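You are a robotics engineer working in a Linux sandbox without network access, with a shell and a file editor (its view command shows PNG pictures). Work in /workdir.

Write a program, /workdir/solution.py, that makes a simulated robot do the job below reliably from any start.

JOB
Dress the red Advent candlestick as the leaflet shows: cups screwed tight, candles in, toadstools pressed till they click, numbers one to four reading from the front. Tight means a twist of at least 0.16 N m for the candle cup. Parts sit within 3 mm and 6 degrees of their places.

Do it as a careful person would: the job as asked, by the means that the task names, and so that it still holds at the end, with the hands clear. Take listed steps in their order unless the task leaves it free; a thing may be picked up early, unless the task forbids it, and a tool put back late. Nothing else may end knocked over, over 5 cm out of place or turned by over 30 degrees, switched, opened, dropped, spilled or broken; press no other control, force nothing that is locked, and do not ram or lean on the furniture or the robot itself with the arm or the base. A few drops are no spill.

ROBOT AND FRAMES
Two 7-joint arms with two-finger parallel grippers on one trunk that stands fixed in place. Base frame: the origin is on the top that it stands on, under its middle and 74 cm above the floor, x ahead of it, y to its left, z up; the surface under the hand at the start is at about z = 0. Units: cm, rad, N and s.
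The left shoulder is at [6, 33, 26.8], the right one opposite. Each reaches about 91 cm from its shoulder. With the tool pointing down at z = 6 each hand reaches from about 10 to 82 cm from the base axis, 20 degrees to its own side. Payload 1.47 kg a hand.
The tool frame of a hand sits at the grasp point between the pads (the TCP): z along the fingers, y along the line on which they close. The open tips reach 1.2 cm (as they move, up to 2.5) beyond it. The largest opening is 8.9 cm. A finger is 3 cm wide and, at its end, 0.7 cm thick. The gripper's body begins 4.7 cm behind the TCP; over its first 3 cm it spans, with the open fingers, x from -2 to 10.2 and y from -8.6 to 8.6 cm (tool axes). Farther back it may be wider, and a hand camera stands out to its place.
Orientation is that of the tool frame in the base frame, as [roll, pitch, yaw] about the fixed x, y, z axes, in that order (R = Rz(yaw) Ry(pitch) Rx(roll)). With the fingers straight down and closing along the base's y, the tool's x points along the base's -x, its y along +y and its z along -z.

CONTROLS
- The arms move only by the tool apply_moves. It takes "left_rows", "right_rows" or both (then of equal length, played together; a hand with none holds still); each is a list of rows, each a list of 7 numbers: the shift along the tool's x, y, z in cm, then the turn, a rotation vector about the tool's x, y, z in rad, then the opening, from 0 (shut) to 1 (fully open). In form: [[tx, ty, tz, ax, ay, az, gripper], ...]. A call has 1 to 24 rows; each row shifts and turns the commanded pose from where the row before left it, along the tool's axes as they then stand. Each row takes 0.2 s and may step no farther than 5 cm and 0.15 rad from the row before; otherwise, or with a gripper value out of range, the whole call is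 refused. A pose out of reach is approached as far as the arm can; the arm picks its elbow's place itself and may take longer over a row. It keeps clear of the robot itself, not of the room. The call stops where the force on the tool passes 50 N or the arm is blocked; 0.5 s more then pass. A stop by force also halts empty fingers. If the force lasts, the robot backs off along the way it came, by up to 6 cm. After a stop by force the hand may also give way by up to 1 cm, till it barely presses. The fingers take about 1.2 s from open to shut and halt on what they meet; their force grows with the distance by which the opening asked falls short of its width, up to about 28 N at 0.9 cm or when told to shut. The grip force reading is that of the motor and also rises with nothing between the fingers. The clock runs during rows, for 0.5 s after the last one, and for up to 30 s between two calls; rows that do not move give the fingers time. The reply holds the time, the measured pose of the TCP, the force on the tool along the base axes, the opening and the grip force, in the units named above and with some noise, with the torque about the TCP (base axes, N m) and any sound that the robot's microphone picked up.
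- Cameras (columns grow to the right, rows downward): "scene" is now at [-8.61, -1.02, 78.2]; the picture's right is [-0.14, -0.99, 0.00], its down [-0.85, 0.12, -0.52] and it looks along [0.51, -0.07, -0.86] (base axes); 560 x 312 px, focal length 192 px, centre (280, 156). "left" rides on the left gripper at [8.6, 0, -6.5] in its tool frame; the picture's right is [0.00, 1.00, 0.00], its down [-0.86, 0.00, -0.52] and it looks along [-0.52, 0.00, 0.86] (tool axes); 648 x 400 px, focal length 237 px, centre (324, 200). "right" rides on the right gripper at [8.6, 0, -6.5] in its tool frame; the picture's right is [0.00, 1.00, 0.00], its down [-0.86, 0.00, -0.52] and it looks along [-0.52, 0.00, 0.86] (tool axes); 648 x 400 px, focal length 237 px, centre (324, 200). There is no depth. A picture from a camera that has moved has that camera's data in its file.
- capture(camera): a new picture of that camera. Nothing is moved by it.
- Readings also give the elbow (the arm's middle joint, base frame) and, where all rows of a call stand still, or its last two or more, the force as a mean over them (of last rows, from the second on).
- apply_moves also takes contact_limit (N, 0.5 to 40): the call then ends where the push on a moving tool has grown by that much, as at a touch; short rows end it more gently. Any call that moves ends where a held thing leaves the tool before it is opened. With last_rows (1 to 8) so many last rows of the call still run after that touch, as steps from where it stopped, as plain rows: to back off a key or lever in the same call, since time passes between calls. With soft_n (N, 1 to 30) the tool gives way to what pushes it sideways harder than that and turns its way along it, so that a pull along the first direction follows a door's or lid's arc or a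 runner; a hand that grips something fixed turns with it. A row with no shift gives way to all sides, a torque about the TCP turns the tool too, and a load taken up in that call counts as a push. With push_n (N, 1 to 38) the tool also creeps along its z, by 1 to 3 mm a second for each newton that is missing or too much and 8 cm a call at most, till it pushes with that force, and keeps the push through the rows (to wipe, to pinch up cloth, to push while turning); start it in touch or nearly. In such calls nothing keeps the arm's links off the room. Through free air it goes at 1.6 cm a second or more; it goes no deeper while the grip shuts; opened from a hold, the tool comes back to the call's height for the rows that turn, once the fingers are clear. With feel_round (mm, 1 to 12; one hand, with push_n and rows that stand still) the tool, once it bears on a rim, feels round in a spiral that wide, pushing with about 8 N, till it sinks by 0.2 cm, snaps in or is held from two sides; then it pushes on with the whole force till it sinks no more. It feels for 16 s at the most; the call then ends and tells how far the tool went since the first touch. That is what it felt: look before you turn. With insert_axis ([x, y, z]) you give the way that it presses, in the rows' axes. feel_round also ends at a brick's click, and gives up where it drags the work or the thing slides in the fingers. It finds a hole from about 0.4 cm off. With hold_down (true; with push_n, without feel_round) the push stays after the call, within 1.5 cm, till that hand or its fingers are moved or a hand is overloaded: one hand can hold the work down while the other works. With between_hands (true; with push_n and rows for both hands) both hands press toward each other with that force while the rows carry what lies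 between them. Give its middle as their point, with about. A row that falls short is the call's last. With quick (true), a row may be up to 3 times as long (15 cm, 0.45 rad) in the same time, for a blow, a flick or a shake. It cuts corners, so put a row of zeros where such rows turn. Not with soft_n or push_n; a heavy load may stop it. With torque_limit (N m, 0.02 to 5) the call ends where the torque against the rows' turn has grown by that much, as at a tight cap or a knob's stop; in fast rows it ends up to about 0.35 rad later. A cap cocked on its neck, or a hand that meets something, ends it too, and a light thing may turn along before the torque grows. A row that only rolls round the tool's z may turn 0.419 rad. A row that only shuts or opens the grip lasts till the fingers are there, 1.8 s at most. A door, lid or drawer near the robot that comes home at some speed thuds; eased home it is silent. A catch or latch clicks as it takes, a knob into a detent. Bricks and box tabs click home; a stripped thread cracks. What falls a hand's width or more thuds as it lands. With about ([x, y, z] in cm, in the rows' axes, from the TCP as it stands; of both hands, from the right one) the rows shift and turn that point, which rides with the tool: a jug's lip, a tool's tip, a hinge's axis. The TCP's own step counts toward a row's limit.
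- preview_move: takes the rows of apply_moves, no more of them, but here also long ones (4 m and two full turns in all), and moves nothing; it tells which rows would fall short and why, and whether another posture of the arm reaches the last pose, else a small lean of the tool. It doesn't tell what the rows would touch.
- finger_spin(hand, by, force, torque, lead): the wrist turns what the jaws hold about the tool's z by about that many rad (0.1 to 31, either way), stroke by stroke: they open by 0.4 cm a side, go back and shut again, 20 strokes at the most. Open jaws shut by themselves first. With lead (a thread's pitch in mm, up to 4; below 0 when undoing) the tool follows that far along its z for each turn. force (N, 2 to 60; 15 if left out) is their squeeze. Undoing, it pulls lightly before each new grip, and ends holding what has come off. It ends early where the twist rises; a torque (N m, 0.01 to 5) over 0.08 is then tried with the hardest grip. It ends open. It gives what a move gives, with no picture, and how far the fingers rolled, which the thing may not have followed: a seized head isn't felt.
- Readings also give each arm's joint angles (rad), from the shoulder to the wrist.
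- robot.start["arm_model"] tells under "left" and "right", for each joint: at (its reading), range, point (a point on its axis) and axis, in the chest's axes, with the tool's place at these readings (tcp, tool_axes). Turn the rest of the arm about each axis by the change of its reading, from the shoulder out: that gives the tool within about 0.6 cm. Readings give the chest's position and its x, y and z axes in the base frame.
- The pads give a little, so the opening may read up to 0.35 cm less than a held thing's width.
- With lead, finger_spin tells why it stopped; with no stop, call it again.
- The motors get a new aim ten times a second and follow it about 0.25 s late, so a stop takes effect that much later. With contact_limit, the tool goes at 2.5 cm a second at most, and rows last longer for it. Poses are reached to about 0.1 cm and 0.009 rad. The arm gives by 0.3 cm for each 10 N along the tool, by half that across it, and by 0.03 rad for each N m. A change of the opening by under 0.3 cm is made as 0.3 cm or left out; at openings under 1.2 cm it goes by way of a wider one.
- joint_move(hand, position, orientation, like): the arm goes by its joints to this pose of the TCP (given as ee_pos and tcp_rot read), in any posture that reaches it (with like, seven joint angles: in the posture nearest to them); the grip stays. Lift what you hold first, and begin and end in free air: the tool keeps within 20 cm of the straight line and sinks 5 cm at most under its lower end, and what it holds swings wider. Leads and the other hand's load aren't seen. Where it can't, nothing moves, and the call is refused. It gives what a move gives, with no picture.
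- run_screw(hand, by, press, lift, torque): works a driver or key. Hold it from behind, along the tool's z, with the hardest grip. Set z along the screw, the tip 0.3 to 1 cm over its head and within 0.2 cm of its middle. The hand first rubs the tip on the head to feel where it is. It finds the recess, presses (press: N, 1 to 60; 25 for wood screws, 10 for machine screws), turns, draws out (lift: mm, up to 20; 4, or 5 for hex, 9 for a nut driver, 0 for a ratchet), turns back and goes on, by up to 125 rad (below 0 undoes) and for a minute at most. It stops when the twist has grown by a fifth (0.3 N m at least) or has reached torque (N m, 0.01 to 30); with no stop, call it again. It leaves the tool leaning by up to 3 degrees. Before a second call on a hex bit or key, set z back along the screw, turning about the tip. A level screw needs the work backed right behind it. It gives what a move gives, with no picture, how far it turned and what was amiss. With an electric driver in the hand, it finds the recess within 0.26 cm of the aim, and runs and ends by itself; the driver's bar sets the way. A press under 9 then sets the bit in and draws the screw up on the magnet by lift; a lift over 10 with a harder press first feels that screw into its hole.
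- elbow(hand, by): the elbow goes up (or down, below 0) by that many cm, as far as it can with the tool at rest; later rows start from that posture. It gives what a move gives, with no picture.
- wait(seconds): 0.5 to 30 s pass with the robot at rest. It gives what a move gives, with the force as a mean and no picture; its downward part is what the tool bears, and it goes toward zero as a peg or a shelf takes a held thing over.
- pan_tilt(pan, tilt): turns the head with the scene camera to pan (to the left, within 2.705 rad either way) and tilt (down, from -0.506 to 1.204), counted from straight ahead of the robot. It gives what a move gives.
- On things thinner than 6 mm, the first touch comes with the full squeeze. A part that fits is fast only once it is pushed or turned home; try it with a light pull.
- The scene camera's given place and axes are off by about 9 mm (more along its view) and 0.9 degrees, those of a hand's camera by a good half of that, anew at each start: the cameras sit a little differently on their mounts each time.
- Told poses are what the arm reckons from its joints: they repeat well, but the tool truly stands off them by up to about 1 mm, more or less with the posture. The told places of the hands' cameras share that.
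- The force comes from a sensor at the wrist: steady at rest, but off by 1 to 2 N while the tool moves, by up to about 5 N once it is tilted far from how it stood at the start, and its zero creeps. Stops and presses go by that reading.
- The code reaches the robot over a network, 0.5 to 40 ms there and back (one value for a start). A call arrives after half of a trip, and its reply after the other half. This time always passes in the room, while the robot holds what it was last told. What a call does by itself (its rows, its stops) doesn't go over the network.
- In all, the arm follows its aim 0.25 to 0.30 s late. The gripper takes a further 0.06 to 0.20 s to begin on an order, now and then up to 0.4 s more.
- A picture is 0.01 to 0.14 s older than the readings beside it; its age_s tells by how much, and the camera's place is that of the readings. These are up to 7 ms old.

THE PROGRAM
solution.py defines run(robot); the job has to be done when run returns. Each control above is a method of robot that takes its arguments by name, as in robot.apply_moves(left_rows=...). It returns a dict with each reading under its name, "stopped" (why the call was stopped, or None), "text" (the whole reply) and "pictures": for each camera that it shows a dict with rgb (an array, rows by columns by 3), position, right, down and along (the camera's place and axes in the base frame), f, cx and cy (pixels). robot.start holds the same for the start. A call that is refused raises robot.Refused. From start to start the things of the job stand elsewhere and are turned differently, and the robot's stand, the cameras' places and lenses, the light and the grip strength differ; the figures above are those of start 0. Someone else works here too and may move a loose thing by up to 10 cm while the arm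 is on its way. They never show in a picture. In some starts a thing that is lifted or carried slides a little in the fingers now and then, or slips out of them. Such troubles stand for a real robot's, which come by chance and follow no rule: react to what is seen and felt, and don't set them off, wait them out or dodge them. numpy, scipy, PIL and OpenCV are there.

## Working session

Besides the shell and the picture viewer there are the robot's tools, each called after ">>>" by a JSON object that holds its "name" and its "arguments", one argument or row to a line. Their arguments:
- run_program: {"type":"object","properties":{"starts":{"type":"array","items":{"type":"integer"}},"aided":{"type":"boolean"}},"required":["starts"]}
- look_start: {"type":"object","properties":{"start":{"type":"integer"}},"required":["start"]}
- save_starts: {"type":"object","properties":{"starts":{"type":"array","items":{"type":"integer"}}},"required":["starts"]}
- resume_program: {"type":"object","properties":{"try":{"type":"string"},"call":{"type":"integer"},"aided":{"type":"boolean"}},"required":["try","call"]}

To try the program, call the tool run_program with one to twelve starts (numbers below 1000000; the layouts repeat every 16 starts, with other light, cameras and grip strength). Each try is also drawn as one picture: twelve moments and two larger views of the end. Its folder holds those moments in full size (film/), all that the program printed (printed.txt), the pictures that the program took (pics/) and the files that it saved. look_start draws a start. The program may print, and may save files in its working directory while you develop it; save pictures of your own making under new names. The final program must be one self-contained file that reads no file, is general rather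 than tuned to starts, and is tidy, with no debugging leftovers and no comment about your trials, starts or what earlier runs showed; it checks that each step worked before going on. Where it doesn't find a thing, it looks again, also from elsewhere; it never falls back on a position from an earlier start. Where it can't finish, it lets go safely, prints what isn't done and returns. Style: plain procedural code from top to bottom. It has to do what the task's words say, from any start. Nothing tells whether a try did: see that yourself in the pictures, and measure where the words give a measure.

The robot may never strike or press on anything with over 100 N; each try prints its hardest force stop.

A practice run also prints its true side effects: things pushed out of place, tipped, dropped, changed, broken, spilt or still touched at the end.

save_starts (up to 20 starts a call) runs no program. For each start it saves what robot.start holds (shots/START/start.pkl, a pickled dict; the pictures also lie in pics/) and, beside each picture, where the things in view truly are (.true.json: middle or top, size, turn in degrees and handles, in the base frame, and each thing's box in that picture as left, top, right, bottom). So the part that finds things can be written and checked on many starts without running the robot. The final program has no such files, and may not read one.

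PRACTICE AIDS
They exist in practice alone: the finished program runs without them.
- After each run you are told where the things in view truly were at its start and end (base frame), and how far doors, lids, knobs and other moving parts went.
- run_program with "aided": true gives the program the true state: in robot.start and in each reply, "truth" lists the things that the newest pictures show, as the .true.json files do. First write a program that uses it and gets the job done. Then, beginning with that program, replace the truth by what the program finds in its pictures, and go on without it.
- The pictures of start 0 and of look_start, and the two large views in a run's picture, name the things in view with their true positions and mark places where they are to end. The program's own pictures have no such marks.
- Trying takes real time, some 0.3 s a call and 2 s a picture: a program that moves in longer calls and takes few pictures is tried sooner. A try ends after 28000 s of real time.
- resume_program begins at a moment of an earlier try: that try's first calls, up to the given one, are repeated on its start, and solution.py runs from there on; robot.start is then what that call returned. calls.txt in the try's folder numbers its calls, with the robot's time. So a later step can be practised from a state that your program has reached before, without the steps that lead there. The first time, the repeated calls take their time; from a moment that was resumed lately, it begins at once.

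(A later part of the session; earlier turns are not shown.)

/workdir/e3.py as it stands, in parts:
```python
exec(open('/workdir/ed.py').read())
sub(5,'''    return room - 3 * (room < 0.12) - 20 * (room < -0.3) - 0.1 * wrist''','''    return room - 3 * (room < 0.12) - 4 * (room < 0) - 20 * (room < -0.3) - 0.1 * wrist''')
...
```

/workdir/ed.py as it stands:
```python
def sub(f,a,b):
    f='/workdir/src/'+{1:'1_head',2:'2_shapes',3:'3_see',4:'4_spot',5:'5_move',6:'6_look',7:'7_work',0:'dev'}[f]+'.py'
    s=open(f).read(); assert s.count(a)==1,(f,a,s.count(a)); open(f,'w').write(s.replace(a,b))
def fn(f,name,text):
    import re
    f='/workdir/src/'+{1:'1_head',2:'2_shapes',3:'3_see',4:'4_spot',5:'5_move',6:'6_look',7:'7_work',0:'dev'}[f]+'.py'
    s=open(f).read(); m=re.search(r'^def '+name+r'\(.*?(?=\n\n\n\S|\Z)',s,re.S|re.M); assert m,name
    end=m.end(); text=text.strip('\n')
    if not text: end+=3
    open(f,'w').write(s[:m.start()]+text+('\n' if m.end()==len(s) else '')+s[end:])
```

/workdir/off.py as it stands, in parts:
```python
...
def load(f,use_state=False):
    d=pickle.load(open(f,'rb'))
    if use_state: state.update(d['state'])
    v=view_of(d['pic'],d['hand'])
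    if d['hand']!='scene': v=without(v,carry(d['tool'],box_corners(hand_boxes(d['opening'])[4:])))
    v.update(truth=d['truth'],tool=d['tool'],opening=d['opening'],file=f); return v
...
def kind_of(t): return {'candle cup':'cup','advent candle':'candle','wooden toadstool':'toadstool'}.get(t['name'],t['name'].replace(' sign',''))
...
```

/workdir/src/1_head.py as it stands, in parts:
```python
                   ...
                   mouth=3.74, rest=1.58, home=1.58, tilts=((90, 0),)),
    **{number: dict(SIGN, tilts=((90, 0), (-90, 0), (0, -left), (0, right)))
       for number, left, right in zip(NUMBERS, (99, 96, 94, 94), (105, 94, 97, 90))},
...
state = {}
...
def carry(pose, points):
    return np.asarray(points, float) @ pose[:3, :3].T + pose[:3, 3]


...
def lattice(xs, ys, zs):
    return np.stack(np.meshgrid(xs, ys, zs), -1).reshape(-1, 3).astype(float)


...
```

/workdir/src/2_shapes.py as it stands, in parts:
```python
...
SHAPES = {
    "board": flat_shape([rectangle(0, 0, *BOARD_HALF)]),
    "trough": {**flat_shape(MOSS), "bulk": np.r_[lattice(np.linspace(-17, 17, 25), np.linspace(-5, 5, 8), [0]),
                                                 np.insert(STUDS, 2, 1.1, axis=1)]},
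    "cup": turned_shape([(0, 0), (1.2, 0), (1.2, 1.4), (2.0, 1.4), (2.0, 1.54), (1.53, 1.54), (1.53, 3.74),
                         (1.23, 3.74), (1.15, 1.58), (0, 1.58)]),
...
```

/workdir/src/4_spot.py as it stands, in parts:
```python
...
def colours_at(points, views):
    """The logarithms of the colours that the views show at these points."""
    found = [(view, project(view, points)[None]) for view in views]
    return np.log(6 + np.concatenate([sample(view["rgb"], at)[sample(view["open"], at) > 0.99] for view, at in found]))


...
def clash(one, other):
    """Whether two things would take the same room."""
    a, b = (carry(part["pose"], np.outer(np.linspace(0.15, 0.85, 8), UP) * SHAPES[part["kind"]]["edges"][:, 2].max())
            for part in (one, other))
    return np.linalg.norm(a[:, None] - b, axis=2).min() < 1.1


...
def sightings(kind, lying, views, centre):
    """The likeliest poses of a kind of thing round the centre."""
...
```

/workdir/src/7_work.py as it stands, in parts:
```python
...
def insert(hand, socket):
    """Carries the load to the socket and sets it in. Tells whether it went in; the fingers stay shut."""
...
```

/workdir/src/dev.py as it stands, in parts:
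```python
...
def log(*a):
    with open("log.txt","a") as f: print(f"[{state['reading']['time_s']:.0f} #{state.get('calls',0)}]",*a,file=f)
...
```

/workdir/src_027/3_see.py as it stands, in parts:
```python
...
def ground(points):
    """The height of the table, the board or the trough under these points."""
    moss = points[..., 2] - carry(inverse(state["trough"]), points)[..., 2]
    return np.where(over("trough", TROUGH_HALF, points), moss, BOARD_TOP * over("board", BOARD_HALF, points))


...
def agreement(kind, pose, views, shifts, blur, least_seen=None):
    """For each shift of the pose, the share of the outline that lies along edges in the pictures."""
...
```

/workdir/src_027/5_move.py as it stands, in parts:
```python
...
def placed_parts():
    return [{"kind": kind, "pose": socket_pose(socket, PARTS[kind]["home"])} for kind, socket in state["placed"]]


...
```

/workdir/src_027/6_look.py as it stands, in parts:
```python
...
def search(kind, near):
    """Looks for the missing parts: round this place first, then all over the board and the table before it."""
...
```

>>> {"name": "run_program", "arguments": {
  "starts": [0,6,7,10],
  "aided": true
}}

```text
start 0: the program ran to its end; ended at 2773 s after 1498 calls; force stops 0; side effects: none; picture: runs/028_start0/film.png
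truly, at the start (base frame, cm): candle trough middle [33.5, -8.0, 3.1], turned 135.0 degrees; advent candle middle [40.0, 18.5, 6.9], turned -90.0 degrees; advent candle middle [40.0, 27.0, 6.9], turned -90.0 degrees; advent candle middle [47.5, 18.5, 6.9], turned -90.0 degrees; advent candle middle [47.5, 27.0, 6.9], turned -90.0 degrees; number one sign middle [32.0, -41.0, 4.2], turned -90.0 degrees; number two sign middle [24.5, -32.5, 4.2], turned -90.0 degrees; number three sign middle [24.5, -41.0, 4.2], turned -90.0 degrees; number four sign middle [32.0, -32.5, 4.2], turned -90.0 degrees; candle cup middle [22.6, 19.2, 2.8], turned -105.0 degrees; candle cup middle [24.5, 27.0, 2.8], turned -90.0 degrees; candle cup middle [31.7, 20.3, 2.8], turned -16.0 degrees; candle cup middle [32.0, 27.0, 2.8], turned -90.0 degrees; wooden toadstool middle [40.5, -29.5, 3.6], turned -90.0 degrees; wooden toadstool middle [40.5, -36.5, 3.6], turned -90.0 degrees; wooden toadstool middle [37.0, -45.9, 2.4], turned -142.0 degrees
truly, at the end (base frame, cm): candle trough middle [33.5, -8.0, 3.1], turned 135.0 degrees; advent candle middle [40.0, 18.5, 6.9], turned -90.0 degrees; advent candle middle [40.0, 27.0, 6.9], turned -90.0 degrees; advent candle middle [47.5, 18.5, 6.9], turned -90.0 degrees; advent candle middle [47.5, 27.0, 6.9], turned -90.0 degrees; number one sign middle [35.9, -32.6, 4.0], turned -132.0 degrees; number two sign middle [30.7, -21.8, 4.0], turned -153.0 degrees; number three sign middle [27.3, -17.3, 1.2], turned 26.0 degrees; number four sign middle [35.5, -21.9, 2.4], turned -79.0 degrees; candle cup middle [22.6, 19.2, 2.8], turned -105.0 degrees; candle cup middle [24.5, 27.0, 2.8], turned -90.0 degrees; candle cup middle [31.7, 20.3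, 2.8], turned -16.0 degrees; candle cup middle [32.0, 27.0, 2.8], turned -90.0 degrees; wooden toadstool middle [40.5, -29.5, 3.6], turned -90.0 degrees; wooden toadstool middle [40.5, -36.5, 3.6], turned -90.0 degrees; wooden toadstool middle [37.0, -45.9, 2.4], turned -142.0 degrees
FAILED number one the number one does not go home
FAILED number two the number two does not go home
FAILED number three the number three does not go home
FAILED number four the number four does not go home
Not done: cup, cup, cup, cup, toadstool, toadstool, toadstool, candle, candle, candle, candle

start 6: the program ran to its end; ended at 3076 s after 1643 calls; force stops 0; side effects: none; picture: runs/028_start6/film.png
truly, at the start (base frame, cm): candle trough middle [31.0, 5.7, 3.1], turned -73.0 degrees; advent candle middle [39.6, 29.0, 6.9], turned -91.0 degrees; advent candle middle [39.7, 37.5, 6.9], turned -91.0 degrees; advent candle middle [47.1, 28.9, 6.9], turned -91.0 degrees; advent candle middle [47.2, 37.4, 6.9], turned -91.0 degrees; number one sign middle [30.9, -30.4, 4.2], turned -91.0 degrees; number two sign middle [23.5, -21.8, 4.2], turned -91.0 degrees; number three sign middle [23.4, -30.3, 4.2], turned -91.0 degrees; number four sign middle [31.0, -21.9, 4.2], turned -91.0 degrees; candle cup middle [24.1, 29.2, 2.8], turned -91.0 degrees; candle cup middle [24.7, 36.9, 2.8], turned 124.0 degrees; candle cup middle [31.6, 29.1, 2.8], turned -91.0 degrees; candle cup middle [31.7, 37.6, 2.8], turned -91.0 degrees; wooden toadstool middle [39.6, -19.0, 3.6], turned -91.0 degrees; wooden toadstool middle [39.7, -23.6, 2.4], turned -4.0 degrees; wooden toadstool middle [39.4, -33.0, 3.6], turned -91.0 degrees
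truly, at the end (base frame, cm): candle trough middle [31.0, 5.7, 3.1], turned -73.0 degrees; advent candle middle [39.6, 29.0, 6.9], turned -91.0 degrees; advent candle middle [39.7, 37.5, 6.9], turned -91.0 degrees; advent candle middle [47.1, 28.9, 6.9], turned -91.0 degrees; advent candle middle [47.2, 37.4, 6.9], turned -91.0 degrees; number two sign middle [24.1, -8.8, 2.3], turned 94.0 degrees; number three sign middle [27.0, -12.2, 4.0], turned -81.0 degrees; number four sign middle [31.2, -17.5, 4.0], turned -84.0 degrees; candle cup middle [24.1, 29.2, 2.8], turned -91.0 degrees; candle cup middle [24.7, 36.9, 2.8], turned 124.0 degrees; candle cup middle [31.6, 29.1, 2.8], turned -91.0 degrees; candle cup middle [31.7, 37.6, 2.8], turned -91.0 degrees; wooden toadstool middle [39.6, -19.0, 3.6], turned -91.0 degrees; wooden toadstool middle [39.9, -21.8, 2.4], turned 83.0 degrees; wooden toadstool middle [39.4, -33.0, 3.6], turned -91.0 degrees
FAILED number one the number one does not go home
FAILED number two the number two does not go home
FAILED number three the number three does not go home
FAILED number four the number four does not go home
Not done: cup, cup, cup, cup, toadstool, toadstool, toadstool, candle, candle, candle, candle

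start 7: the simulator could not run this start; take another

start 10: the program ran to its end; ended at 2150 s after 1246 calls; force stops 0; side effects: none; picture: runs/028_start10/film.png
truly, at the start (base frame, cm): candle trough middle [32.5, 4.9, 3.1], turned -137.0 degrees; advent candle middle [39.7, 28.8, 6.9], turned -91.0 degrees; advent candle middle [39.8, 37.3, 6.9], turned -91.0 degrees; advent candle middle [47.2, 28.7, 6.9], turned -91.0 degrees; advent candle middle [47.3, 37.2, 6.9], turned -91.0 degrees; number one sign middle [31.1, -30.6, 4.2], turned -91.0 degrees; number two sign middle [23.7, -22.0, 4.2], turned -91.0 degrees; number three sign middle [23.6, -30.5, 4.2], turned -91.0 degrees; number four sign middle [31.2, -22.1, 4.2], turned -91.0 degrees; candle cup middle [24.2, 29.0, 2.8], turned -91.0 degrees; candle cup middle [24.3, 37.5, 2.8], turned -91.0 degrees; candle cup middle [31.7, 28.9, 2.8], turned -91.0 degrees; candle cup middle [31.8, 37.4, 2.8], turned -91.0 degrees; wooden toadstool middle [39.7, -19.2, 3.6], turned -91.0 degrees; wooden toadstool middle [39.7, -26.2, 3.6], turned -91.0 degrees; wooden toadstool middle [39.6, -33.2, 3.6], turned -91.0 degrees
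truly, at the end (base frame, cm): candle trough middle [32.5, 4.9, 3.1], turned -137.0 degrees; advent candle middle [39.7, 28.8, 6.9], turned -91.0 degrees; advent candle middle [39.8, 37.3, 6.9], turned -91.0 degrees; advent candle middle [47.2, 28.7, 6.9], turned -91.0 degrees; advent candle middle [47.3, 37.2, 6.9], turned -91.0 degrees; number one sign middle [39.6, 15.7, 6.0], turned -136.0 degrees; number two sign middle [29.9, 3.2, 5.0], turned -163.0 degrees; number three sign middle [23.8, -13.6, 1.2], turned 168.0 degrees; number four sign middle [25.4, -16.4, 1.7], turned -99.0 degrees; candle cup middle [24.2, 29.0, 2.8], turned -91.0 degrees; candle cup middle [24.3, 37.5, 2.8], turned -91.0 degrees; candle cup middle [31.7, 28.9, 2.8], turned -91.0 degrees; candle cup middle [31.8, 37.4, 2.8], turned -91.0 degrees; wooden toadstool middle [39.8, -19.2, 3.6], turned -91.0 degrees; wooden toadstool middle [39.7, -26.2, 3.6], turned -91.0 degrees; wooden toadstool middle [39.6, -33.2, 3.6], turned -91.0 degrees
FAILED number two the number two does not go home
FAILED number three the number three does not go home
FAILED number four the number four does not go home
Not done: cup, cup, cup, cup, toadstool, toadstool, toadstool, candle, candle, candle, candle
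```

```bash
cd /workdir && cat > dl.sh <<'E'
#!/bin/sh
# compact log of drop tests
for d in "$@"; do echo "== $d"; python - $d <<'P'
import sys,re
out=[]
for l in open(f'/workdir/runs/{sys.argv[1]}/log.txt'):
    n=re.search(r'#(\d+)',l); n=n.group(1) if n else ''
    if '=====' in l: out.append('\n'+l.split('===== ')[1].split(' (')[0]+':')
    elif 'DROPPED' in l: out.append(f'DROP#{n}')
    elif 'FAILED' in l: out.append('FAILED')
    elif 'find_parts' in l and out:
        m=re.search(r"missing \[(.*?)\]",l).group(1); out.append('miss' if m else 'found'+''.join(re.findall(r'L(0\.\d+)',l)[-1:]))
    elif 'approach ->' in l:
        m=re.search(r'-> (\w+) (?:\((\d+), (\w+), ([-\d.]+))?',l); out.append(f"{m[1][0]}{m[2]}({m[4]})" if m[2] else 'NOAPPROACH')
    elif 'fitted pick' in l and not out[-1].startswith('t'):
        m=re.search(r'tilt=(\d+) yaw',l); out.append('t'+(m[1] if m else '?'))
    elif re.search(r'(pick|stand_in_block|insert|sits|press_home|put_down|feel_for) ->',l):
        m=re.search(r'(\w+) -> (\w+)',l)
        if m[2]!='True' or m[1] in('stand_in_block','sits','feel_for'): out.append(m[1][:5]+{'True':'+','False':f'-#{n}','None':''}[m[2]])
    elif 'Error' in l or 'blocked' in l or 'passed 50' in l: out.append(l.strip()[-60:])
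print(re.sub(r'(miss ){3,}',lambda m:f'miss*{len(m[0])//5} ',' '.join(out)).strip())
P
done
E
chmod +x dl.sh; ./dl.sh 028_start0 028_start6 028_start7 028_start10
```

```text
== 028_start0
number one: r0(1.12) t0 DROP#97 inser-#97 put_d found0.57 l9(-2.68) t0 pick-#125 found0.50 r1(0.42) t0 pick-#160 found0.54 r1(0.33) t0 pick-#192 found0.46 r10(-2.59) t0 pick-#215 found0.54 r9(-2.5) t0 pick-#235 found0.48 r9(-2.6) t0 pick-#261 found0.53 r0(0.06) t0 pick-#294 found0.46 r1(-0.01) t0 pick-#331 found0.49 l9(-2.67) t0 pick-#357 found0.47 r1(0.13) t0 pick-#393 found0.51 r1(0.36) t0 pick-#425 FAILED 
number two: r0(1.12) t0 DROP#445 inser-#445 put_d found0.44 l9(-2.67) t0 pick-#474 found0.41 r9(-2.6) t0 pick-#497 found0.48 l9(-2.68) t0 pick-#520 found0.51 r3(-10.35) t0 pick-#551 found0.48 l9(-2.68) t0 pick-#578 found0.42 r9(-2.6) t0 pick-#601 found0.48 l9(-2.51) t0 pick-#624 found0.46 r0(0.38) t0 pick-#658 found0.46 l9(-2.38) t0 pick-#685 found0.36 r0(0.06) t0 pick-#723 miss found0.49 l10(-2.7) t0 pick-#762 FAILED 
number three: r1(1.12) t0 DROP#784 inser-#784 put_d found0.38 l9(-2.68) t1 pick-#813 found0.37 r1(0.16) t0 pick-#847 found0.51 l10(-2.67) t1 pick-#872 found0.38 r0(0.01) t1 pick-#908 miss found0.46 l4(-2.87) t0 pick-#961 found0.41 r0(-0.03) t0 pick-#998 found0.44 l2(-1.79) t0 pick-#1035 found0.38 r0(-0.02) t0 pick-#1072 found0.47 r1(0.13) t0 pick-#1104 found0.46 r9(-2.59) t0 pick-#1124 found0.46 l9(-2.68) t0 pick-#1151 FAILED 
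number four: r1(1.13) t0 DROP#1170 inser-#1170 put_d found0.48 l2(-1.91) t90 pick-#1210 found0.44 r0(0.27) t89 pick-#1246 found0.57 l9(-2.67) t90 pick-#1274 found0.43 r1(0.15) t89 pick-#1310 found0.53 l9(-2.68) t90 pick-#1337 found0.42 r9(-2.6) t89 pick-#1360 found0.53 l9(-2.08) t90 pick-#1383 found0.46 r9(-2.59) t89 pick-#1406 found0.55 l9(-2.68) t90 pick-#1432 found0.42 r0(0.43) t89 pick-#1467 found0.46 l9(-2.01) t90 pick-#1495 FAILED
== 028_start6
number one: r0(1.16) t0 DROP#93 inser-#93 put_d found0.49 l9(-2.41) t0 pick-#120 found0.50 r0(0.11) t99 pick-#157 found0.50 l1(0.39) t0 pick-#195 found0.48 r1(-0.01) t0 pick-#229 found0.54 l0(-1.46) t0 pick-#265 found0.47 r1(0.32) t99 pick-#302 found0.51 l1(0.06) t0 pick-#341 found0.46 r1(0.06) t99 pick-#379 found0.51 l1(0.13) t0 pick-#414 found0.47 r10(-2.43) t99 pick-#437 found0.51 l9(-2.64) t0 pick-#460 FAILED 
number two: r0(1.19) t0 DROP#481 inser-#481 put_d found0.47 l0(-1.81) t0 pick-#520 found0.50 r0(0.07) t95 pick-#554 found0.44 l1(0.33) t0 pick-#591 found0.45 l0(-1.67) t95 pick-#624 found0.43 r6(-1.9) t99 put_d found0.42 NOAPPROACH found0.39 l0(-0.04) t0 pick-#719 found0.40 r0(0.23) t99 pick-#756 found0.47 l0(-1.15) t0 pick-#792 found0.45 r1(0.26) t95 pick-#829 found0.45 l0(0.25) t0 pick-#868 FAILED 
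number three: r0(1.17) t0 DROP#889 inser-#889 put_d found0.46 l0(-1.78) t0 pick-#925 found0.46 r9(-2.2) t0 pick-#948 found0.43 l1(0.07) t0 pick-#971 found0.47 r0(-0.32) t99 pick-#1011 miss found0.47 l0(-0.88) t0 pick-#1066 found0.47 r0(0.02) t99 pick-#1103 miss found0.47 l1(-0.95) t0 pick-#1156 found0.46 r9(-2.61) t99 pick-#1179 found0.45 l10(-2.24) t0 pick-#1202 found0.47 r0(-0.19) t99 pick-#1239 found0.49 l10(-2.63) t0 pick-#1262 FAILED 
number four: r0(1.16) t0 DROP#1284 inser-#1284 put_d found0.48 l10(-2.1) t0 pick-#1309 found0.46 r4(-2.3) t0 pick-#1347 found0.47 l10(-2.64) t0 pick-#1370 found0.47 r0(0.04) t0 pick-#1404 found0.46 l10(-2.65) t0 pick-#1427 found0.47 r0(0.12) t0 pick-#1462 found0.48 l0(-1.19) t99 pick-#1496 found0.46 r0(0.29) t0 pick-#1536 found0.48 l0(-0.94) t99 pick-#1570 found0.44 r1(-0.15) t0 pick-#1606 found0.47 l0(-1.32) t99 pick-#1643 FAILED
== 028_start7
number one: r0(1.1) t0 DROP#92 inser-#92 put_d found0.48 r10(-2.61) t0 pick-#114 found0.58 r0(0.24) t0 pick-#147 found0.56 r10(-2.48) t0 pick-#167 found0.54 r0(0.07) t0 pick-#201 found0.56 NOAPPROACH found0.59 r0(0.14) t0 pick-#251 found0.57 r10(-2.44) t0 pick-#271 found0.52 r1(0.36) t0 pick-#303 found0.53 NOAPPROACH found0.58 r9(-2.37) t0 pick-#342 found0.58 r9(-2.52) t0 pick-#362 FAILED 
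number two: r0(1.09) t0 DROP#381 inser-#381 put_d found0.42 r1(0.16) t0 pick-#414 found0.58 r9(-2.17) t95 pick-#434 found0.48 r8(-2.96) t0 pick-#463 found0.53 l10(-2.23) t95 pick-#490 found0.42 NOAPPROACH found0.54 l10(-2.08) t95 pick-#533 found0.39 r0(0.6) t0 pick-#569 found0.51 r1(0.14) t95 pick-#601 found0.51 r1(0.18) t0 pick-#635 found0.48 r10(-2.54) t95 pick-#655 found0.53 r9(-2.3) t0 pick-#675 FAILED 
number three: r1(1.12) t0 DROP#691 inser-#691 put_d found0.41 r0(0.31) t95 pick-#725 found0.49 r0(0.03) t95 pick-#756 found0.40 r0(0.28) t95 pick-#790 found0.51 r0(0.12) t0 pick-#821 found0.55 r9(-2.24) t95 pick-#841 found0.51 r1(0.3) t0 pick-#876 found0.51 r9(-2.26) t95 pick-#896 found0.53 r9(-2.22) t0 pick-#916 found0.45 r0(0.17) t95 pick-#948 found0.43 r9(-2.63) t0 pick-#968 found0.55 r0(-0.05) t95 pick-#1002 FAILED 
number four: r1(1.09) t0 DROP#1022 inser-#1022 put_d
== 028_start10
number one: r0(1.16) t0 DROP#95 inser-#95 put_d found r0(1.16) t0 feel_+ sits+ 
number two: r0(1.21) t0 DROP#162 inser-#162 put_d found0.43 r1(-2.31) t102 pick-#209 found0.49 l10(-10.05) t0 pick-#232 found0.44 r10(-2.69) t101 pick-#255 found0.39 l0(-0.05) t0 pick-#291 found0.47 l0(0.23) t101 pick-#312 found0.45 l1(0.13) t0 pick-#346 found0.47 l0(0.2) t101 pick-#367 found0.45 l10(-2.57) t0 pick-#387 found0.49 r0(-1.88) t101 pick-#424 found0.41 l1(0.11) t0 pick-#459 found0.42 r10(-2.27) t101 pick-#482 FAILED 
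number three: r0(1.16) t0 DROP#499 inser-#499 put_d found0.38 l1(-0.06) t0 pick-#539 found0.42 r0(-1.78) t101 pick-#576 found0.41 NOAPPROACH found0.35 r1(-2.33) t95 pick-#693 found0.48 NOAPPROACH found0.43 r0(0.29) t101 pick-#749 found0.42 l1(0.24) t0 pick-#787 found0.46 r9(-2.86) t101 pick-#811 found0.39 l0(0.17) t0 pick-#848 found0.44 r10(-2.69) t101 pick-#875 found0.46 l10(-2.6) t0 pick-#898 FAILED 
number four: r0(1.2) t0 DROP#919 inser-#919 put_d found0.54 l10(-10.32) t0 pick-#944 found0.47 r0(-2.31) t101 pick-#983 found0.45 l1(-0.06) t0 pick-#1006 found0.47 l0(0.24) t101 pick-#1034 found0.48 l10(-2.6) t0 pick-#1054 found0.55 r0(-1.72) t101 pick-#1087 found0.51 l3(-10.42) t0 pick-#1119 found0.48 r2(-1.6) t101 pick-#1158 found0.46 l10(-2.88) t0 pick-#1181 found0.48 r10(-2.1) t101 pick-#1207 found0.45 NOAPPROACH FAILED
```

```bash
cd /workdir && for s in 0 6 10; do grep -E "approach ->" runs/028_start$s/log.txt | sed -E 's/.*\) \[/[/' | sed -n '2,9p;38,41p' | tr '\n' ' '; echo; done; sed -n '/DROPPED/,$p' runs/028_start0/log.txt | grep -v preview | cut -c1-190 | head -12;  grep -E "DROPPED" runs/028_start*/log.txt | cut -d: -f2 | tr '\n' ' '
```

```text
[23.44 -4.67  2.82] [ 41.65 -23.06   2.33] [28.02 -8.8   5.44] [ 37.56 -18.91   2.81] [27.69 -8.52  5.38] [ 41.69 -23.07   2.25] [28.06 -9.16  5.13] [ 35.82 -17.09   2.84] [20.79 -2.27  2.2 ] [ 38.52 -19.82   2.41] [21.34 -2.79  2.48] [ 39.36 -20.8    2.28] 
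[24.22 11.42  5.53] [38.86 -4.4   5.62] [34.24 11.85  5.46] [39.04 -3.63  2.51] [33.64 13.88  2.28] [37.96 -1.49  2.39] [34.47 10.96  2.36] [36.91  1.79  2.62] [23.16 15.85  5.45] [38.82 -4.12  5.66] [31.28 21.15  2.52] [39.48 -5.48  5.4 ] 
[ 31.26 -30.59   1.24] [ 23.81 -22.03   1.14] [25.76 -7.97  5.65] [48.03 12.46  2.5 ] [28.67 -4.68  2.53] [39.65 18.04  5.68] [24.82  3.98  2.75] [39.38 18.05  5.54] [2145 #1246]    approach -> None None [-3.51  4.6   1.26] 
[141 #97] DROPPED at [ 37.98 -28.58  14.9 ]
[141 #97]    insert -> False
[144 #99]    put_down -> None
[162 #115]    find_parts -> missing [] two0.39 ree0.40 our0.45 cup0.82 cup0.79 cup0.76 dle0.74 dle0.73 cup0.69 dle0.66 ool0.63 ool0.58 dle0.58 oolL0.60 oneL0.57
[187 #121]        apply_ l {} [27.2  -2.49 13.97] F [ 0.3  0.8 -0.3] [-26.  -49.   -0.2] op 8.88 q7 -1.974 left hand out of reach, approached as far as the arm can: row 5 (row 5: joint 1 at 
[191 #123]    approach -> left (9, False, -2.68, 6.17) [23.44 -4.67  2.82]
[192 #125]      fitted pick shot 23 number one m=0.09 [23.3  -4.81  2.75] tilt=102.6 T:r two sign d=[ -0.8  -25.48   2.12] tilt=0 yaw=-90.0 moved [-0.14 -0.14 -0.07] 
[192 #125]    pick -> False left op 8.88 angles [44. -0. -0.] None
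[207 #141]    find_parts -> missing [] two0.39 ree0.40 our0.45 cup0.82 cup0.79 cup0.76 dle0.74 dle0.73 cup0.69 dle0.66 ool0.63 ool0.58 dle0.58 oolL0.60 oneL0.50
[229 #146]    approach -> right (1, True, 0.42, 0.6) [ 41.65 -23.06   2.33]
[230 #148]      fitted pick shot 28 number one m=0.62 [ 41.69 -22.67   2.39] tilt=97.2 T: toadstool d=[ 0.93 -8.98  1.6 ] tilt=0 yaw=-90.0 moved [0.04 0.39 0.05] 
[230 #148]      fitted pick shot 28 number one m=0.39 [ 41.64 -23.1    2.45] tilt=99.7 T: toadstool d=[ 0.92 -8.59  1.67] tilt=0 yaw=-90.0 moved [-0.01 -0.04  0.12] 
[141 #97] DROPPED at [ 37.98 -28.58  14.9 ] [732 #445] DROPPED at [ 32.72 -18.85  13.43] [1373 #784] DROPPED at [ 29.54 -17.14  13.39] [2097 #1170] DROPPED at [ 29.63 -16.95  13.49] [125 #95] DROPPED at [ 32.73 -22.18  16.58] [219 #162] DROPPED at [33.55  9.87 13.4 ] [838 #499] DROPPED at [26.02 -8.9  13.55] [1521 #919] DROPPED at [ 25.6  -10.37  13.64] [136 #93] DROPPED at [28.03 -8.93 16.44] [776 #481] DROPPED at [25.66 -2.59 13.53] [1513 #889] DROPPED at [28.58 -3.21 13.56] [2337 #1284] DROPPED at [31.86 -7.29 13.54] [124 #92] DROPPED at [23.32 -9.35 13.57] [603 #381] DROPPED at [25.94 -6.29 13.59] [1162 #691] DROPPED at [ 30.62 -12.82  13.55] [1771 #1022] DROPPED at [ 34.25 -16.48  13.62] 
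```

```bash
cd /workdir && python - <<'E'
exec(open('/workdir/ed.py').read())
sub(1,'tilts=((90, 0), (-90, 0), (0, -left), (0, right))','tilts=((0, 0), (90, 0), (-90, 0), (0, -left), (0, right))')
E
cat > t_drop.py <<'E'
exec(open('/workdir/off.py').read())
import re
from multiprocessing import Pool
def cases(run):
    fs=sorted(glob.glob(f'/workdir/runs/{run}/*.pkl')); names=[f.split('/')[-1] for f in fs]; out=[]
    kinds=[]; shot=0; k=None; pend=False
    for l in open(f'/workdir/runs/{run}/log.txt'):
        if '=====' in l: k=l.split('===== ')[1].split(' (')[0]
        m=re.search(r'shot (\d+)',l)
        if m: shot=int(m[1])
        if 'DROPPED' in l or 'left the tool' in l:
            p=np.array(re.findall(r'\[([-\d. ]+)\]',l)[-1 if 'DROPPED' in l else 0].split(),float)
            out.append((run,k,fs[shot:shot+4],p))
    return out
def prep(c):
    run,k,fs,p=c; vs=[load(f,True) for f in fs if 'survey' in f]
    T=[t for v in vs for t in v['truth'] or [] if kind_of(t)==k]
    state['placed']=[j for j in state['placed'] if j[0]!='x']; state['refuted']=[]
    return run,k,vs,T,np.append(p[:2],ground(p))
def one(c):
    run,k,vs,T,centre=prep(c)
    if len(vs)<2: return f'{run} {k} no views'
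    t0=time.time(); found=sorted(sightings(k,True,vs,centre),key=lambda p:-p['match']); o=f"{run} {k} T={(T[0]['centre'],T[0]['tilt']) if T else None} {time.time()-t0:.0f}s"
    sec=np.argwhere(cv2.erode(SHAPES[k]['section'],np.ones((13,13))))[::40,::-1]; core=np.insert((sec-[120,20])/40,1,0,axis=1)
    board=carry(state["board"], lattice(range(-15, 16, 2), range(-41, 42, 2), [0])); grey=np.median(colours_at(board,vs),axis=0)
    shown=0
    for p in found:
        if any(clash(p,q) for q in state['loose']+placed_parts()): continue
        c=carry(p['pose'],[0,0,3.05]); ok=bool(T) and np.linalg.norm(c-T[0]['centre'])<0.9
        if shown>=2 and not ok or shown>=4: continue
        shown+=1
        sh=agreement(k,p['pose'],vs,np.outer([-1.3,0,1.3],p['pose'][:3,2]),0.5)
        col=colours_at(carry(p['pose'],core),vs)-grey
        if not len(col): continue
        o+=f"\n   {'TRUE ' if ok else '     '} tilt={np.degrees(np.arccos(p['pose'][2,2])):.0f} n={abs(p['pose'][2,1]):.1f} m={p['match']:.2f} d={sh[1]-(sh[0]+sh[2])/2:.2f} br={np.percentile(col.mean(1),[25,50])} tint={np.median(-np.diff(col),axis=0)}"
    return o
if __name__=='__main__':
    C=[c for r in sys.argv[1:] for c in cases(r)]
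    with Pool(8) as P: print('\n'.join(P.map(one,C)))
E
OMP_NUM_THREADS=1 python t_drop.py 028_start0 028_start6 028_start7 028_start10 027_start97 027_start37 | sed 's/02._start//; s/number //'
```

```text
0 one T=([35.9, -32.6, 4.0], 0) 67s
         tilt=98 n=0.1 m=0.51 d=0.01 br=[0.02 0.14] tint=[0.86 0.28]
         tilt=100 n=0.1 m=0.48 d=0.00 br=[-0.17 -0.07] tint=[0.29 0.05]
0 two T=([30.7, -21.8, 4.0], 0) 83s
         tilt=96 n=0.1 m=0.46 d=0.02 br=[-1.24 -1.1 ] tint=[0.9  0.77]
         tilt=98 n=0.1 m=0.41 d=0.01 br=[-1.3 -1.1] tint=[0.92 0.57]
0 three T=([28.9, -20.6, 4.0], 1) 97s
         tilt=90 n=0.0 m=0.38 d=0.03 br=[-1.24 -1.01] tint=[0.89 0.54]
         tilt=89 n=0.1 m=0.33 d=0.10 br=[-0.81 -0.33] tint=[0.68 0.55]
0 four T=([35.5, -21.9, 2.4], 89) 87s
         tilt=89 n=0.1 m=0.47 d=0.02 br=[-1.22 -0.18] tint=[0.88 0.21]
         tilt=87 n=0.1 m=0.44 d=0.02 br=[-1.27  0.15] tint=[0.9  0.19]
6 one T=([29.2, -14.9, 2.2], 99) 85s
         tilt=97 n=0.1 m=0.52 d=0.04 br=[-0.07  0.01] tint=[0.28 0.37]
         tilt=99 n=0.1 m=0.48 d=0.02 br=[-1.33 -0.33] tint=[0.79 0.15]
6 two T=([24.1, -8.8, 2.3], 95) 102s
         tilt=0 n=0.0 m=0.56 d=0.02 br=[-0.    0.18] tint=[0.75 0.22]
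         tilt=0 n=0.0 m=0.49 d=-0.01 br=[0.09 0.27] tint=[0.62 0.11]
6 three T=([27.0, -12.2, 4.0], 0) 107s
         tilt=95 n=0.1 m=0.47 d=0.01 br=[-0.03  0.12] tint=[0.84 0.31]
         tilt=95 n=0.1 m=0.46 d=0.02 br=[0.01 0.17] tint=[0.66 0.16]
6 four T=([31.2, -17.5, 4.0], 0) 94s
         tilt=88 n=0.1 m=0.50 d=0.01 br=[-0.05  0.09] tint=[0.68 0.33]
         tilt=0 n=0.0 m=0.49 d=0.03 br=[-0.04  0.13] tint=[0.71 0.39]
7 one T=([25.4, -14.6, 4.0], 0) 75s
         tilt=97 n=0.1 m=0.48 d=0.02 br=[-1.62 -0.1 ] tint=[0.89 0.28]
         tilt=100 n=0.0 m=0.48 d=0.04 br=[-1.62 -1.42] tint=[1.11 0.36]
7 two T=([22.5, -6.3, 2.3], 95) 84s
         tilt=0 n=0.0 m=0.48 d=0.07 br=[-0.02  0.39] tint=[0.52 0.3 ]
         tilt=101 n=0.0 m=0.45 d=0.03 br=[-1.18  0.08] tint=[0.84 0.28]
7 three T=([30.9, -16.5, 1.2], 90) 86s
         tilt=95 n=0.1 m=0.33 d=-0.01 br=[-1.17 -0.98] tint=[0.85 0.83]
         tilt=99 n=0.1 m=0.29 d=0.04 br=[-1.56 -0.22] tint=[0.87 0.15]
7 four T=([36.0, -18.9, 1.2], 90) 77s
         tilt=0 n=0.0 m=0.48 d=0.05 br=[-0.36  0.35] tint=[0.14 0.35]
         tilt=84 n=0.0 m=0.46 d=0.03 br=[-0.74 -0.1 ] tint=[0.61 0.52]
10 one T=([31.2, -30.6, 4.2], 0) 72s
         tilt=99 n=0.1 m=0.51 d=0.06 br=[-0.01  0.09] tint=[0.75 0.39]
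         tilt=99 n=0.1 m=0.44 d=0.06 br=[0.05 0.13] tint=[0.64 0.37]
10 two T=([30.1, 2.9, 5.0], 102) 74s
         tilt=96 n=0.0 m=0.42 d=0.00 br=[0.14 0.18] tint=[ 0.68 -0.01]
         tilt=99 n=0.1 m=0.42 d=0.01 br=[0.07 0.3 ] tint=[ 0.53 -0.05]
10 three T=([25.5, -13.8, 2.3], 95) 84s
         tilt=99 n=0.0 m=0.38 d=0.02 br=[-0.02  0.04] tint=[0.87 0.14]
         tilt=95 n=0.0 m=0.38 d=0.05 br=[-0.52 -0.08] tint=[0.3  0.12]
10 four T=([25.4, -16.4, 1.7], 82) 77s
         tilt=89 n=0.3 m=0.54 d=0.02 br=[-0.88 -0.08] tint=[0.93 0.35]
         tilt=86 n=0.2 m=0.52 d=0.03 br=[-1.13  0.02] tint=[0.84 0.4 ]
97 two T=([28.8, -21.0, 2.3], 95) 50s
         tilt=0 n=0.0 m=0.35 d=0.09 br=[-1.08 -0.55] tint=[0.59 0.15]
         tilt=96 n=0.0 m=0.34 d=0.07 br=[-1.02  0.03] tint=[0.64 0.12]
37 three T=([18.2, -18.4, 1.2], 90) 31s
         tilt=0 n=0.0 m=0.33 d=0.04 br=[-0.67 -0.09] tint=[0.75 0.35]
         tilt=94 n=0.0 m=0.31 d=0.02 br=[-0.22 -0.03] tint=[0.26 0.28]
```

```bash
cd /workdir && ls && wc -l src/*.py && cat mk.sh && cat src/1_head.py src/2_shapes.py
```

```text
cal0.pkl
cals.pkl
crop.py
dl.sh
e1.py
e2.py
e3.py
ed.py
fin.py
fin2.py
fitp.txt
lib.py
lint.py
main.py
mk.sh
mont.py
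off.py
pics
pv.py
runs
shots
solution.py
solution_024.py
src
src_016
src_023
src_024
src_027
src_old
start0
t1.py
t10.py
t11.py
t12.py
t13.py
t14.py
t15.py
t16.py
t17.py
t18.py
t19.py
t2.py
t20.py
t21.py
t22.py
t3.py
t4.py
t5.py
t6.py
t7.py
t8.py
t9.py
t_ba.py
t_cal.py
t_cal2.py
t_drop.py
t_fit.py
t_hov.py
t_lay.py
t_num.py
t_ov.py
t_prof.py
t_rect.py
v
  119 src/1_head.py
  141 src/2_shapes.py
  204 src/3_see.py
  135 src/4_spot.py
  229 src/5_move.py
  128 src/6_look.py
  439 src/7_work.py
   65 src/dev.py
    2 src/x_a.py
   26 src/x_drop.py
    3 src/x_only.py
    2 src/x_probe.py
   11 src/x_survey.py
 1504 total
#!/bin/sh
cd /workdir; cat src/[1-9]_*.py "$@" > solution.py; python -m pyflakes solution.py 2>/dev/null | head; python -c "import ast;ast.parse(open('solution.py').read())"; wc -l solution.py
"""Dresses the Advent candlestick in the leaflet's order: cups, toadstools, numbers, candles.

Lengths are in cm, poses are 4 x 4 matrices in the base frame. A part's frame has its origin
in the middle of its lower end and z up its axis. The trough's frame lies in the middle of
its top, with x to the right and y to the back, as seen from its front.
Things are found by matching their outlines to the edges in the pictures.
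"""
import cv2
import numpy as np
from scipy.ndimage import gaussian_filter1d
from scipy.optimize import linear_sum_assignment
from scipy.spatial.transform import Rotation

SIDE = {"left": 1, "right": -1}
FULL_OPENING = 8.88
ELBOW_OUT = [1.4, -0.6, -0.9, 2.3, -0.6, 1.3, 0.0]
UP = np.array([0.0, 0.0, 1.0])
FINGERS_DOWN = np.diag([-1.0, 1.0, -1.0, 1.0])

BOARD_TOP, BOARD_HALF = 0.94, np.array([17, 43])
TROUGH_HEIGHT, TROUGH_HALF = 3.16, np.array([17, 5])
BLOCK_HEIGHT = 1.2
STUDS = [(x, 2.0) for x in (-12.6, -4.2, 4.2, 12.6)]
HOLES = [(x, -1.2) for x in (-8.4, 0.0, 8.4)]
SLOTS = [(x, -3.0) for x in (-12.6, -4.2, 4.2, 12.6)]
NUMBERS = ("number one", "number two", "number three", "number four")
JOBS = [*(("cup", s) for s in STUDS), *(("toadstool", h) for h in HOLES), *zip(NUMBERS, SLOTS),
        *(("candle", s) for s in STUDS)]
SEATED, TIGHT = 0.06, 0.24
HARDEST_PRESS = 39
NO_ROOM = -15

# A part stands "foot" above the board, hidden up to "holder", or lies at one of its "tilts" about x and y. The fingers
# take it where it is "width" wide, their tips "tips" above its lower end; when it lies, at "waist", "girth" wide.
# Above the trough's top, its lower end meets the socket at "mouth", is let go at "rest" and ends at "home".
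SIGN = dict(length=6.1, foot=0.2, holder=1.45, width=0.6, tips=2.4, waist=1.65, girth=3.0,
            mouth=0.0, rest=-1.2, home=-1.2)
PARTS = {
    "cup": dict(length=3.74, foot=0.0, holder=0.0, width=3.05, tips=1.85, waist=1.47, girth=4.0,
                mouth=1.1, rest=0.38, home=0.0, tilts=((102, 0), (60, 0))),
    "toadstool": dict(length=5.05, foot=0.2, holder=1.38, width=2.95, tips=1.8, waist=3.6, girth=2.95,
                      mouth=0.0, rest=-1.2, home=-1.2, tilts=((92, 0), (73, 0))),
    "candle": dict(length=11.93, foot=0.0, holder=1.7, width=2.2, tips=7.6, waist=7.0, girth=2.2,
                   mouth=3.74, rest=1.58, home=1.58, tilts=((90, 0),)),
    **{number: dict(SIGN, tilts=((0, 0), (90, 0), (-90, 0), (0, -left), (0, right)))
       for number, left, right in zip(NUMBERS, (99, 96, 94, 94), (105, 94, 97, 90))},
}

# Bounds on the logarithms of red over green and of green over blue, with the board taken for grey,
# and the share of a part that has to lie within them.
COLOURS = {"cup": ((-0.1, 0.6), (0.8, 9), 0.3), "toadstool": ((0.9, -9), (9, 9), 0.55),
           "candle": ((-0.3, -0.3), (0.3, 0.7), 0.4)}

state = {}


# ---------------------------------------------------------------- poses

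def frame(place=(0, 0, 0), turn=(0, 0, 0)):
    """The pose with this place and this rotation vector."""
    pose = np.eye(4)
    pose[:3, :3] = Rotation.from_rotvec(np.array(turn, float)).as_matrix()
    pose[:3, 3] = place
    return pose


def inverse(pose):
    return np.linalg.inv(pose)


def carry(pose, points):
    return np.asarray(points, float) @ pose[:3, :3].T + pose[:3, 3]


def shifted(pose, by):
    pose = pose.copy()
    pose[:3, 3] += by
    return pose


def raised(pose, by):
    return shifted(pose, by * UP)


def turn_of(pose):
    return Rotation.from_matrix(pose[:3, :3]).as_rotvec()


def bearing(v):
    return np.arctan2(v[1], v[0])


def unit(v):
    return v / (np.linalg.norm(v, axis=-1, keepdims=True) + 1e-12)


def upright(pose):
    return pose[2, 2] > 0.9


def tool_pose(place, heading, lean=0.0, roll=0.0):
    """Fingers down, the camera looking along heading; lean swings the fingers away from the camera."""
    pose = frame(place)
    pose[:3, :3] = Rotation.from_euler("ZXY", [heading, roll, -lean]).as_matrix()
    return pose @ FINGERS_DOWN


def tool_angles(pose):
    heading, roll, lean = Rotation.from_matrix((pose @ FINGERS_DOWN)[:3, :3]).as_euler("ZXY")
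    return np.array([heading, -lean, roll])


def lattice(xs, ys, zs):
    return np.stack(np.meshgrid(xs, ys, zs), -1).reshape(-1, 3).astype(float)


def grid(reach, step):
    ticks = np.arange(-reach, reach + 0.001, step)
    return lattice(ticks, ticks, [0])


# ---------------------------------------------------------------- what the things look like

def circle(x, y, radius, count=16):
    angles = np.arange(count) * 2 * np.pi / count
    return np.column_stack([x + radius * np.cos(angles), y + radius * np.sin(angles)])


def rectangle(x, y, half_x, half_y):
    return np.array([x, y]) + np.array([[-1, -1], [1, -1], [1, 1], [-1, 1]]) * [half_x, half_y]


def along_sides(polygon, step):
    """Evenly spread points on a closed polygon, with the direction of its side at each."""
    points, directions = [], []
    for a, b in zip(polygon, np.roll(polygon, -1, axis=0)):
        count = max(1, round(np.linalg.norm(b - a) / step))
        points += [a + (b - a) * (k + 0.5) / count for k in range(count)]
        directions += [unit(b - a)] * count
    return np.array(points), np.array(directions)


def corners(polygon):
    sides = unit(np.roll(polygon, -1, axis=0) - polygon)
    return polygon[(sides * np.roll(sides, 1, axis=0)).sum(1) < 0.85]


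def on_stencil(points):
    return np.asarray(points) * 40 + [120, 20]


def stencil(polygon):
    return cv2.fillPoly(np.zeros((540, 240), np.uint8), [np.int32(np.round(on_stencil(polygon)))], 1)


def solid_shape(section, **pieces):
    """Joins the pieces of a shape. Its bulk is a thinned cloud of all its points, to keep clear of."""
    shape = {name: np.concatenate(points) for name, points in pieces.items()}
    bulk = np.concatenate(pieces["edges"] + pieces.get("skin", []))
    bulk = bulk[np.unique(np.round(bulk / 0.7), axis=0, return_index=True)[1]]
    return {**shape, "section": cv2.erode(section, np.ones((3, 3))), "bulk": bulk}


def turned_shape(profile):
    """A round part, from its radii and heights counted anticlockwise."""
    profile = np.array(profile, float)
    edges, tangents, skin, normals = [], [], [], []
    for radius, height in corners(profile):
        if radius > 0.2:
            ring = circle(0, 0, 1, int(radius * 21))
            edges.append(np.insert(radius * ring, 2, height, axis=1))
            tangents.append(np.insert(ring[:, ::-1] * [-1, 1], 2, 0, axis=1))
    ring = circle(0, 0, 1, 48)
    for (radius, height), (outward, upward) in zip(*along_sides(profile, 0.22)):
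        if radius > 0.2 and upward > 0.05:
            skin.append(np.insert(radius * ring, 2, height, axis=1))
            normals.append(np.insert(upward * ring, 2, -outward, axis=1))
    return solid_shape(stencil(profile), edges=edges, tangents=tangents, skin=skin, normals=normals)


def slab_shape(section, half):
    """A thing cut from a slab that is twice half thick, from its section in x and z."""
    edges, tangents = [], []
    for border in cv2.findContours(section, cv2.RETR_LIST, cv2.CHAIN_APPROX_NONE)[0]:
        polygon = (cv2.approxPolyDP(border, 1.5, True)[:, 0] - on_stencil([0, 0])) / 40
        points, directions = along_sides(polygon, 0.35)
        for face in (-half, half):
            edges.append(np.insert(points, 1, face, axis=1))
            tangents.append(np.insert(directions, 1, 0, axis=1))
        for across in np.arange(0.13 - half, half, 0.34):
            edges.append(np.insert(corners(polygon), 1, across, axis=1))
            tangents.append(np.tile([0, 1, 0], (len(corners(polygon)), 1)))
    return {**solid_shape(section, edges=edges, tangents=tangents), "half": half}


def sign_shape(stroke):
    """A sign, from the middle line of its numeral."""
    section = stencil(rectangle(0, 0.6, 0.8, 0.6)) | stencil(rectangle(0, 1.55, 1.5, 0.35))
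    return slab_shape(cv2.polylines(section, [np.int32(np.round(on_stencil(stroke)))], False, 1, 26), 0.3)


def flat_shape(borders):
    points, directions = (np.concatenate(a) for a in zip(*[along_sides(b, 0.5) for b in borders]))
    return {"edges": np.insert(points, 2, 0, axis=1), "tangents": np.insert(directions, 2, 0, axis=1)}


MOSS = [rectangle(0, 0, 16.3, 4.3), *(circle(x, y, 1.2)[::-1] for x, y in STUDS),
        *(circle(x, y, 0.8, 14)[::-1] for x, y in HOLES), *(rectangle(x, y, 1.6, 0.62)[::-1] for x, y in SLOTS)]
DOME = [(1.5 * np.cos(a), 3.75 + 1.3 * np.sin(a)) for a in np.linspace(0, np.pi / 2, 10)]
SHAPES = {
    "board": flat_shape([rectangle(0, 0, *BOARD_HALF)]),
    "trough": {**flat_shape(MOSS), "bulk": np.r_[lattice(np.linspace(-17, 17, 25), np.linspace(-5, 5, 8), [0]),
                                                 np.insert(STUDS, 2, 1.1, axis=1)]},
    "cup": turned_shape([(0, 0), (1.2, 0), (1.2, 1.4), (2.0, 1.4), (2.0, 1.54), (1.53, 1.54), (1.53, 3.74),
                         (1.23, 3.74), (1.15, 1.58), (0, 1.58)]),
    "candle": turned_shape([(0, 0), (1.1, 0), (1.1, 10.75), (0.37, 11.93), (0, 11.93)]),
    "toadstool": turned_shape([(0, 0), (0.29, 0), (0.29, 1.2), (0.78, 1.2), (0.55, 3.3), (1.48, 3.3), *DOME]),
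    "ring": turned_shape([(0.35, 0), (1.1, 0), (1.1, 1.38), (0.35, 1.38)]),
    "collar": turned_shape([(1.2, 0), (1.8, 0), (1.8, 1.7), (1.2, 1.7)]),
    "block": slab_shape(stencil(rectangle(0, BLOCK_HEIGHT / 2, 2.05, BLOCK_HEIGHT / 2)), 1.2),
    "number one": sign_shape([(-0.68, 4.85), (0.15, 5.78), (0.15, 2.0)]),
    "number two": sign_shape([(-0.85, 5.1), (-0.56, 5.6), (0.08, 5.77), (0.68, 5.5), (0.95, 4.92), (0.65, 4.1),
                              (-0.8, 2.35), (0.9, 2.35)]),
    "number three": sign_shape([(-0.9, 5.45), (-0.15, 5.8), (0.6, 5.45), (0.82, 4.9), (0.0, 4.05), (0.84, 3.5),
                                (0.87, 2.65), (0.2, 2.3), (-0.9, 2.33)]),
    "number four": sign_shape([(1.2, 3.15), (-1.13, 3.15), (0.5, 5.75), (0.5, 2.0)]),
}
HOLDERS = {"toadstool": "ring", "candle": "collar"}


def bulk(kind, pose):
    return carry(pose, SHAPES[kind]["bulk"])


def surface(kind):
    return np.concatenate([SHAPES[kind][name] for name in ("edges", "skin") if name in SHAPES[kind]])


def middle(kind, pose):
    return carry(pose, SHAPES[kind]["edges"].mean(0))


def fingertip(opening):
    """How far the tips stand beyond the TCP."""
    return np.sqrt(5.5 ** 2 - (opening / 2 - 0.9) ** 2) - 3.0


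def hand_boxes(opening):
    """The hand as boxes in the tool frame, each as its lower and upper corner: four of the body, then the fingers."""
    tip, gap = fingertip(opening), opening / 2
    boxes = [[[-2.2, -5.2, -8], [2.2, 5.2, -4.7]], [[-3.8, -5.2, -15], [3.8, 5.2, -8]],
             [[-5, -5, -27], [5, 5, -15]], [[3.8, -1.7, -10], [10.2, 1.7, -4.7]]]
    for near, far, top, end in ((0, 0.7, -1, 0), (0, 1.3, -4, -1), (0, 2.2, -5.2, -4), (0.5, 4.3, -8, -5.2)):
        for a, b in ((gap + near, gap + far), (-gap - far, -gap - near)):
            boxes.append([[-1.5, a, tip + top], [1.5, b, tip + end]])
    return np.array(boxes)


def box_corners(boxes):
    return boxes[:, lattice([0, 1], [0, 1], [0, 1]).astype(int), [0, 1, 2]]
```

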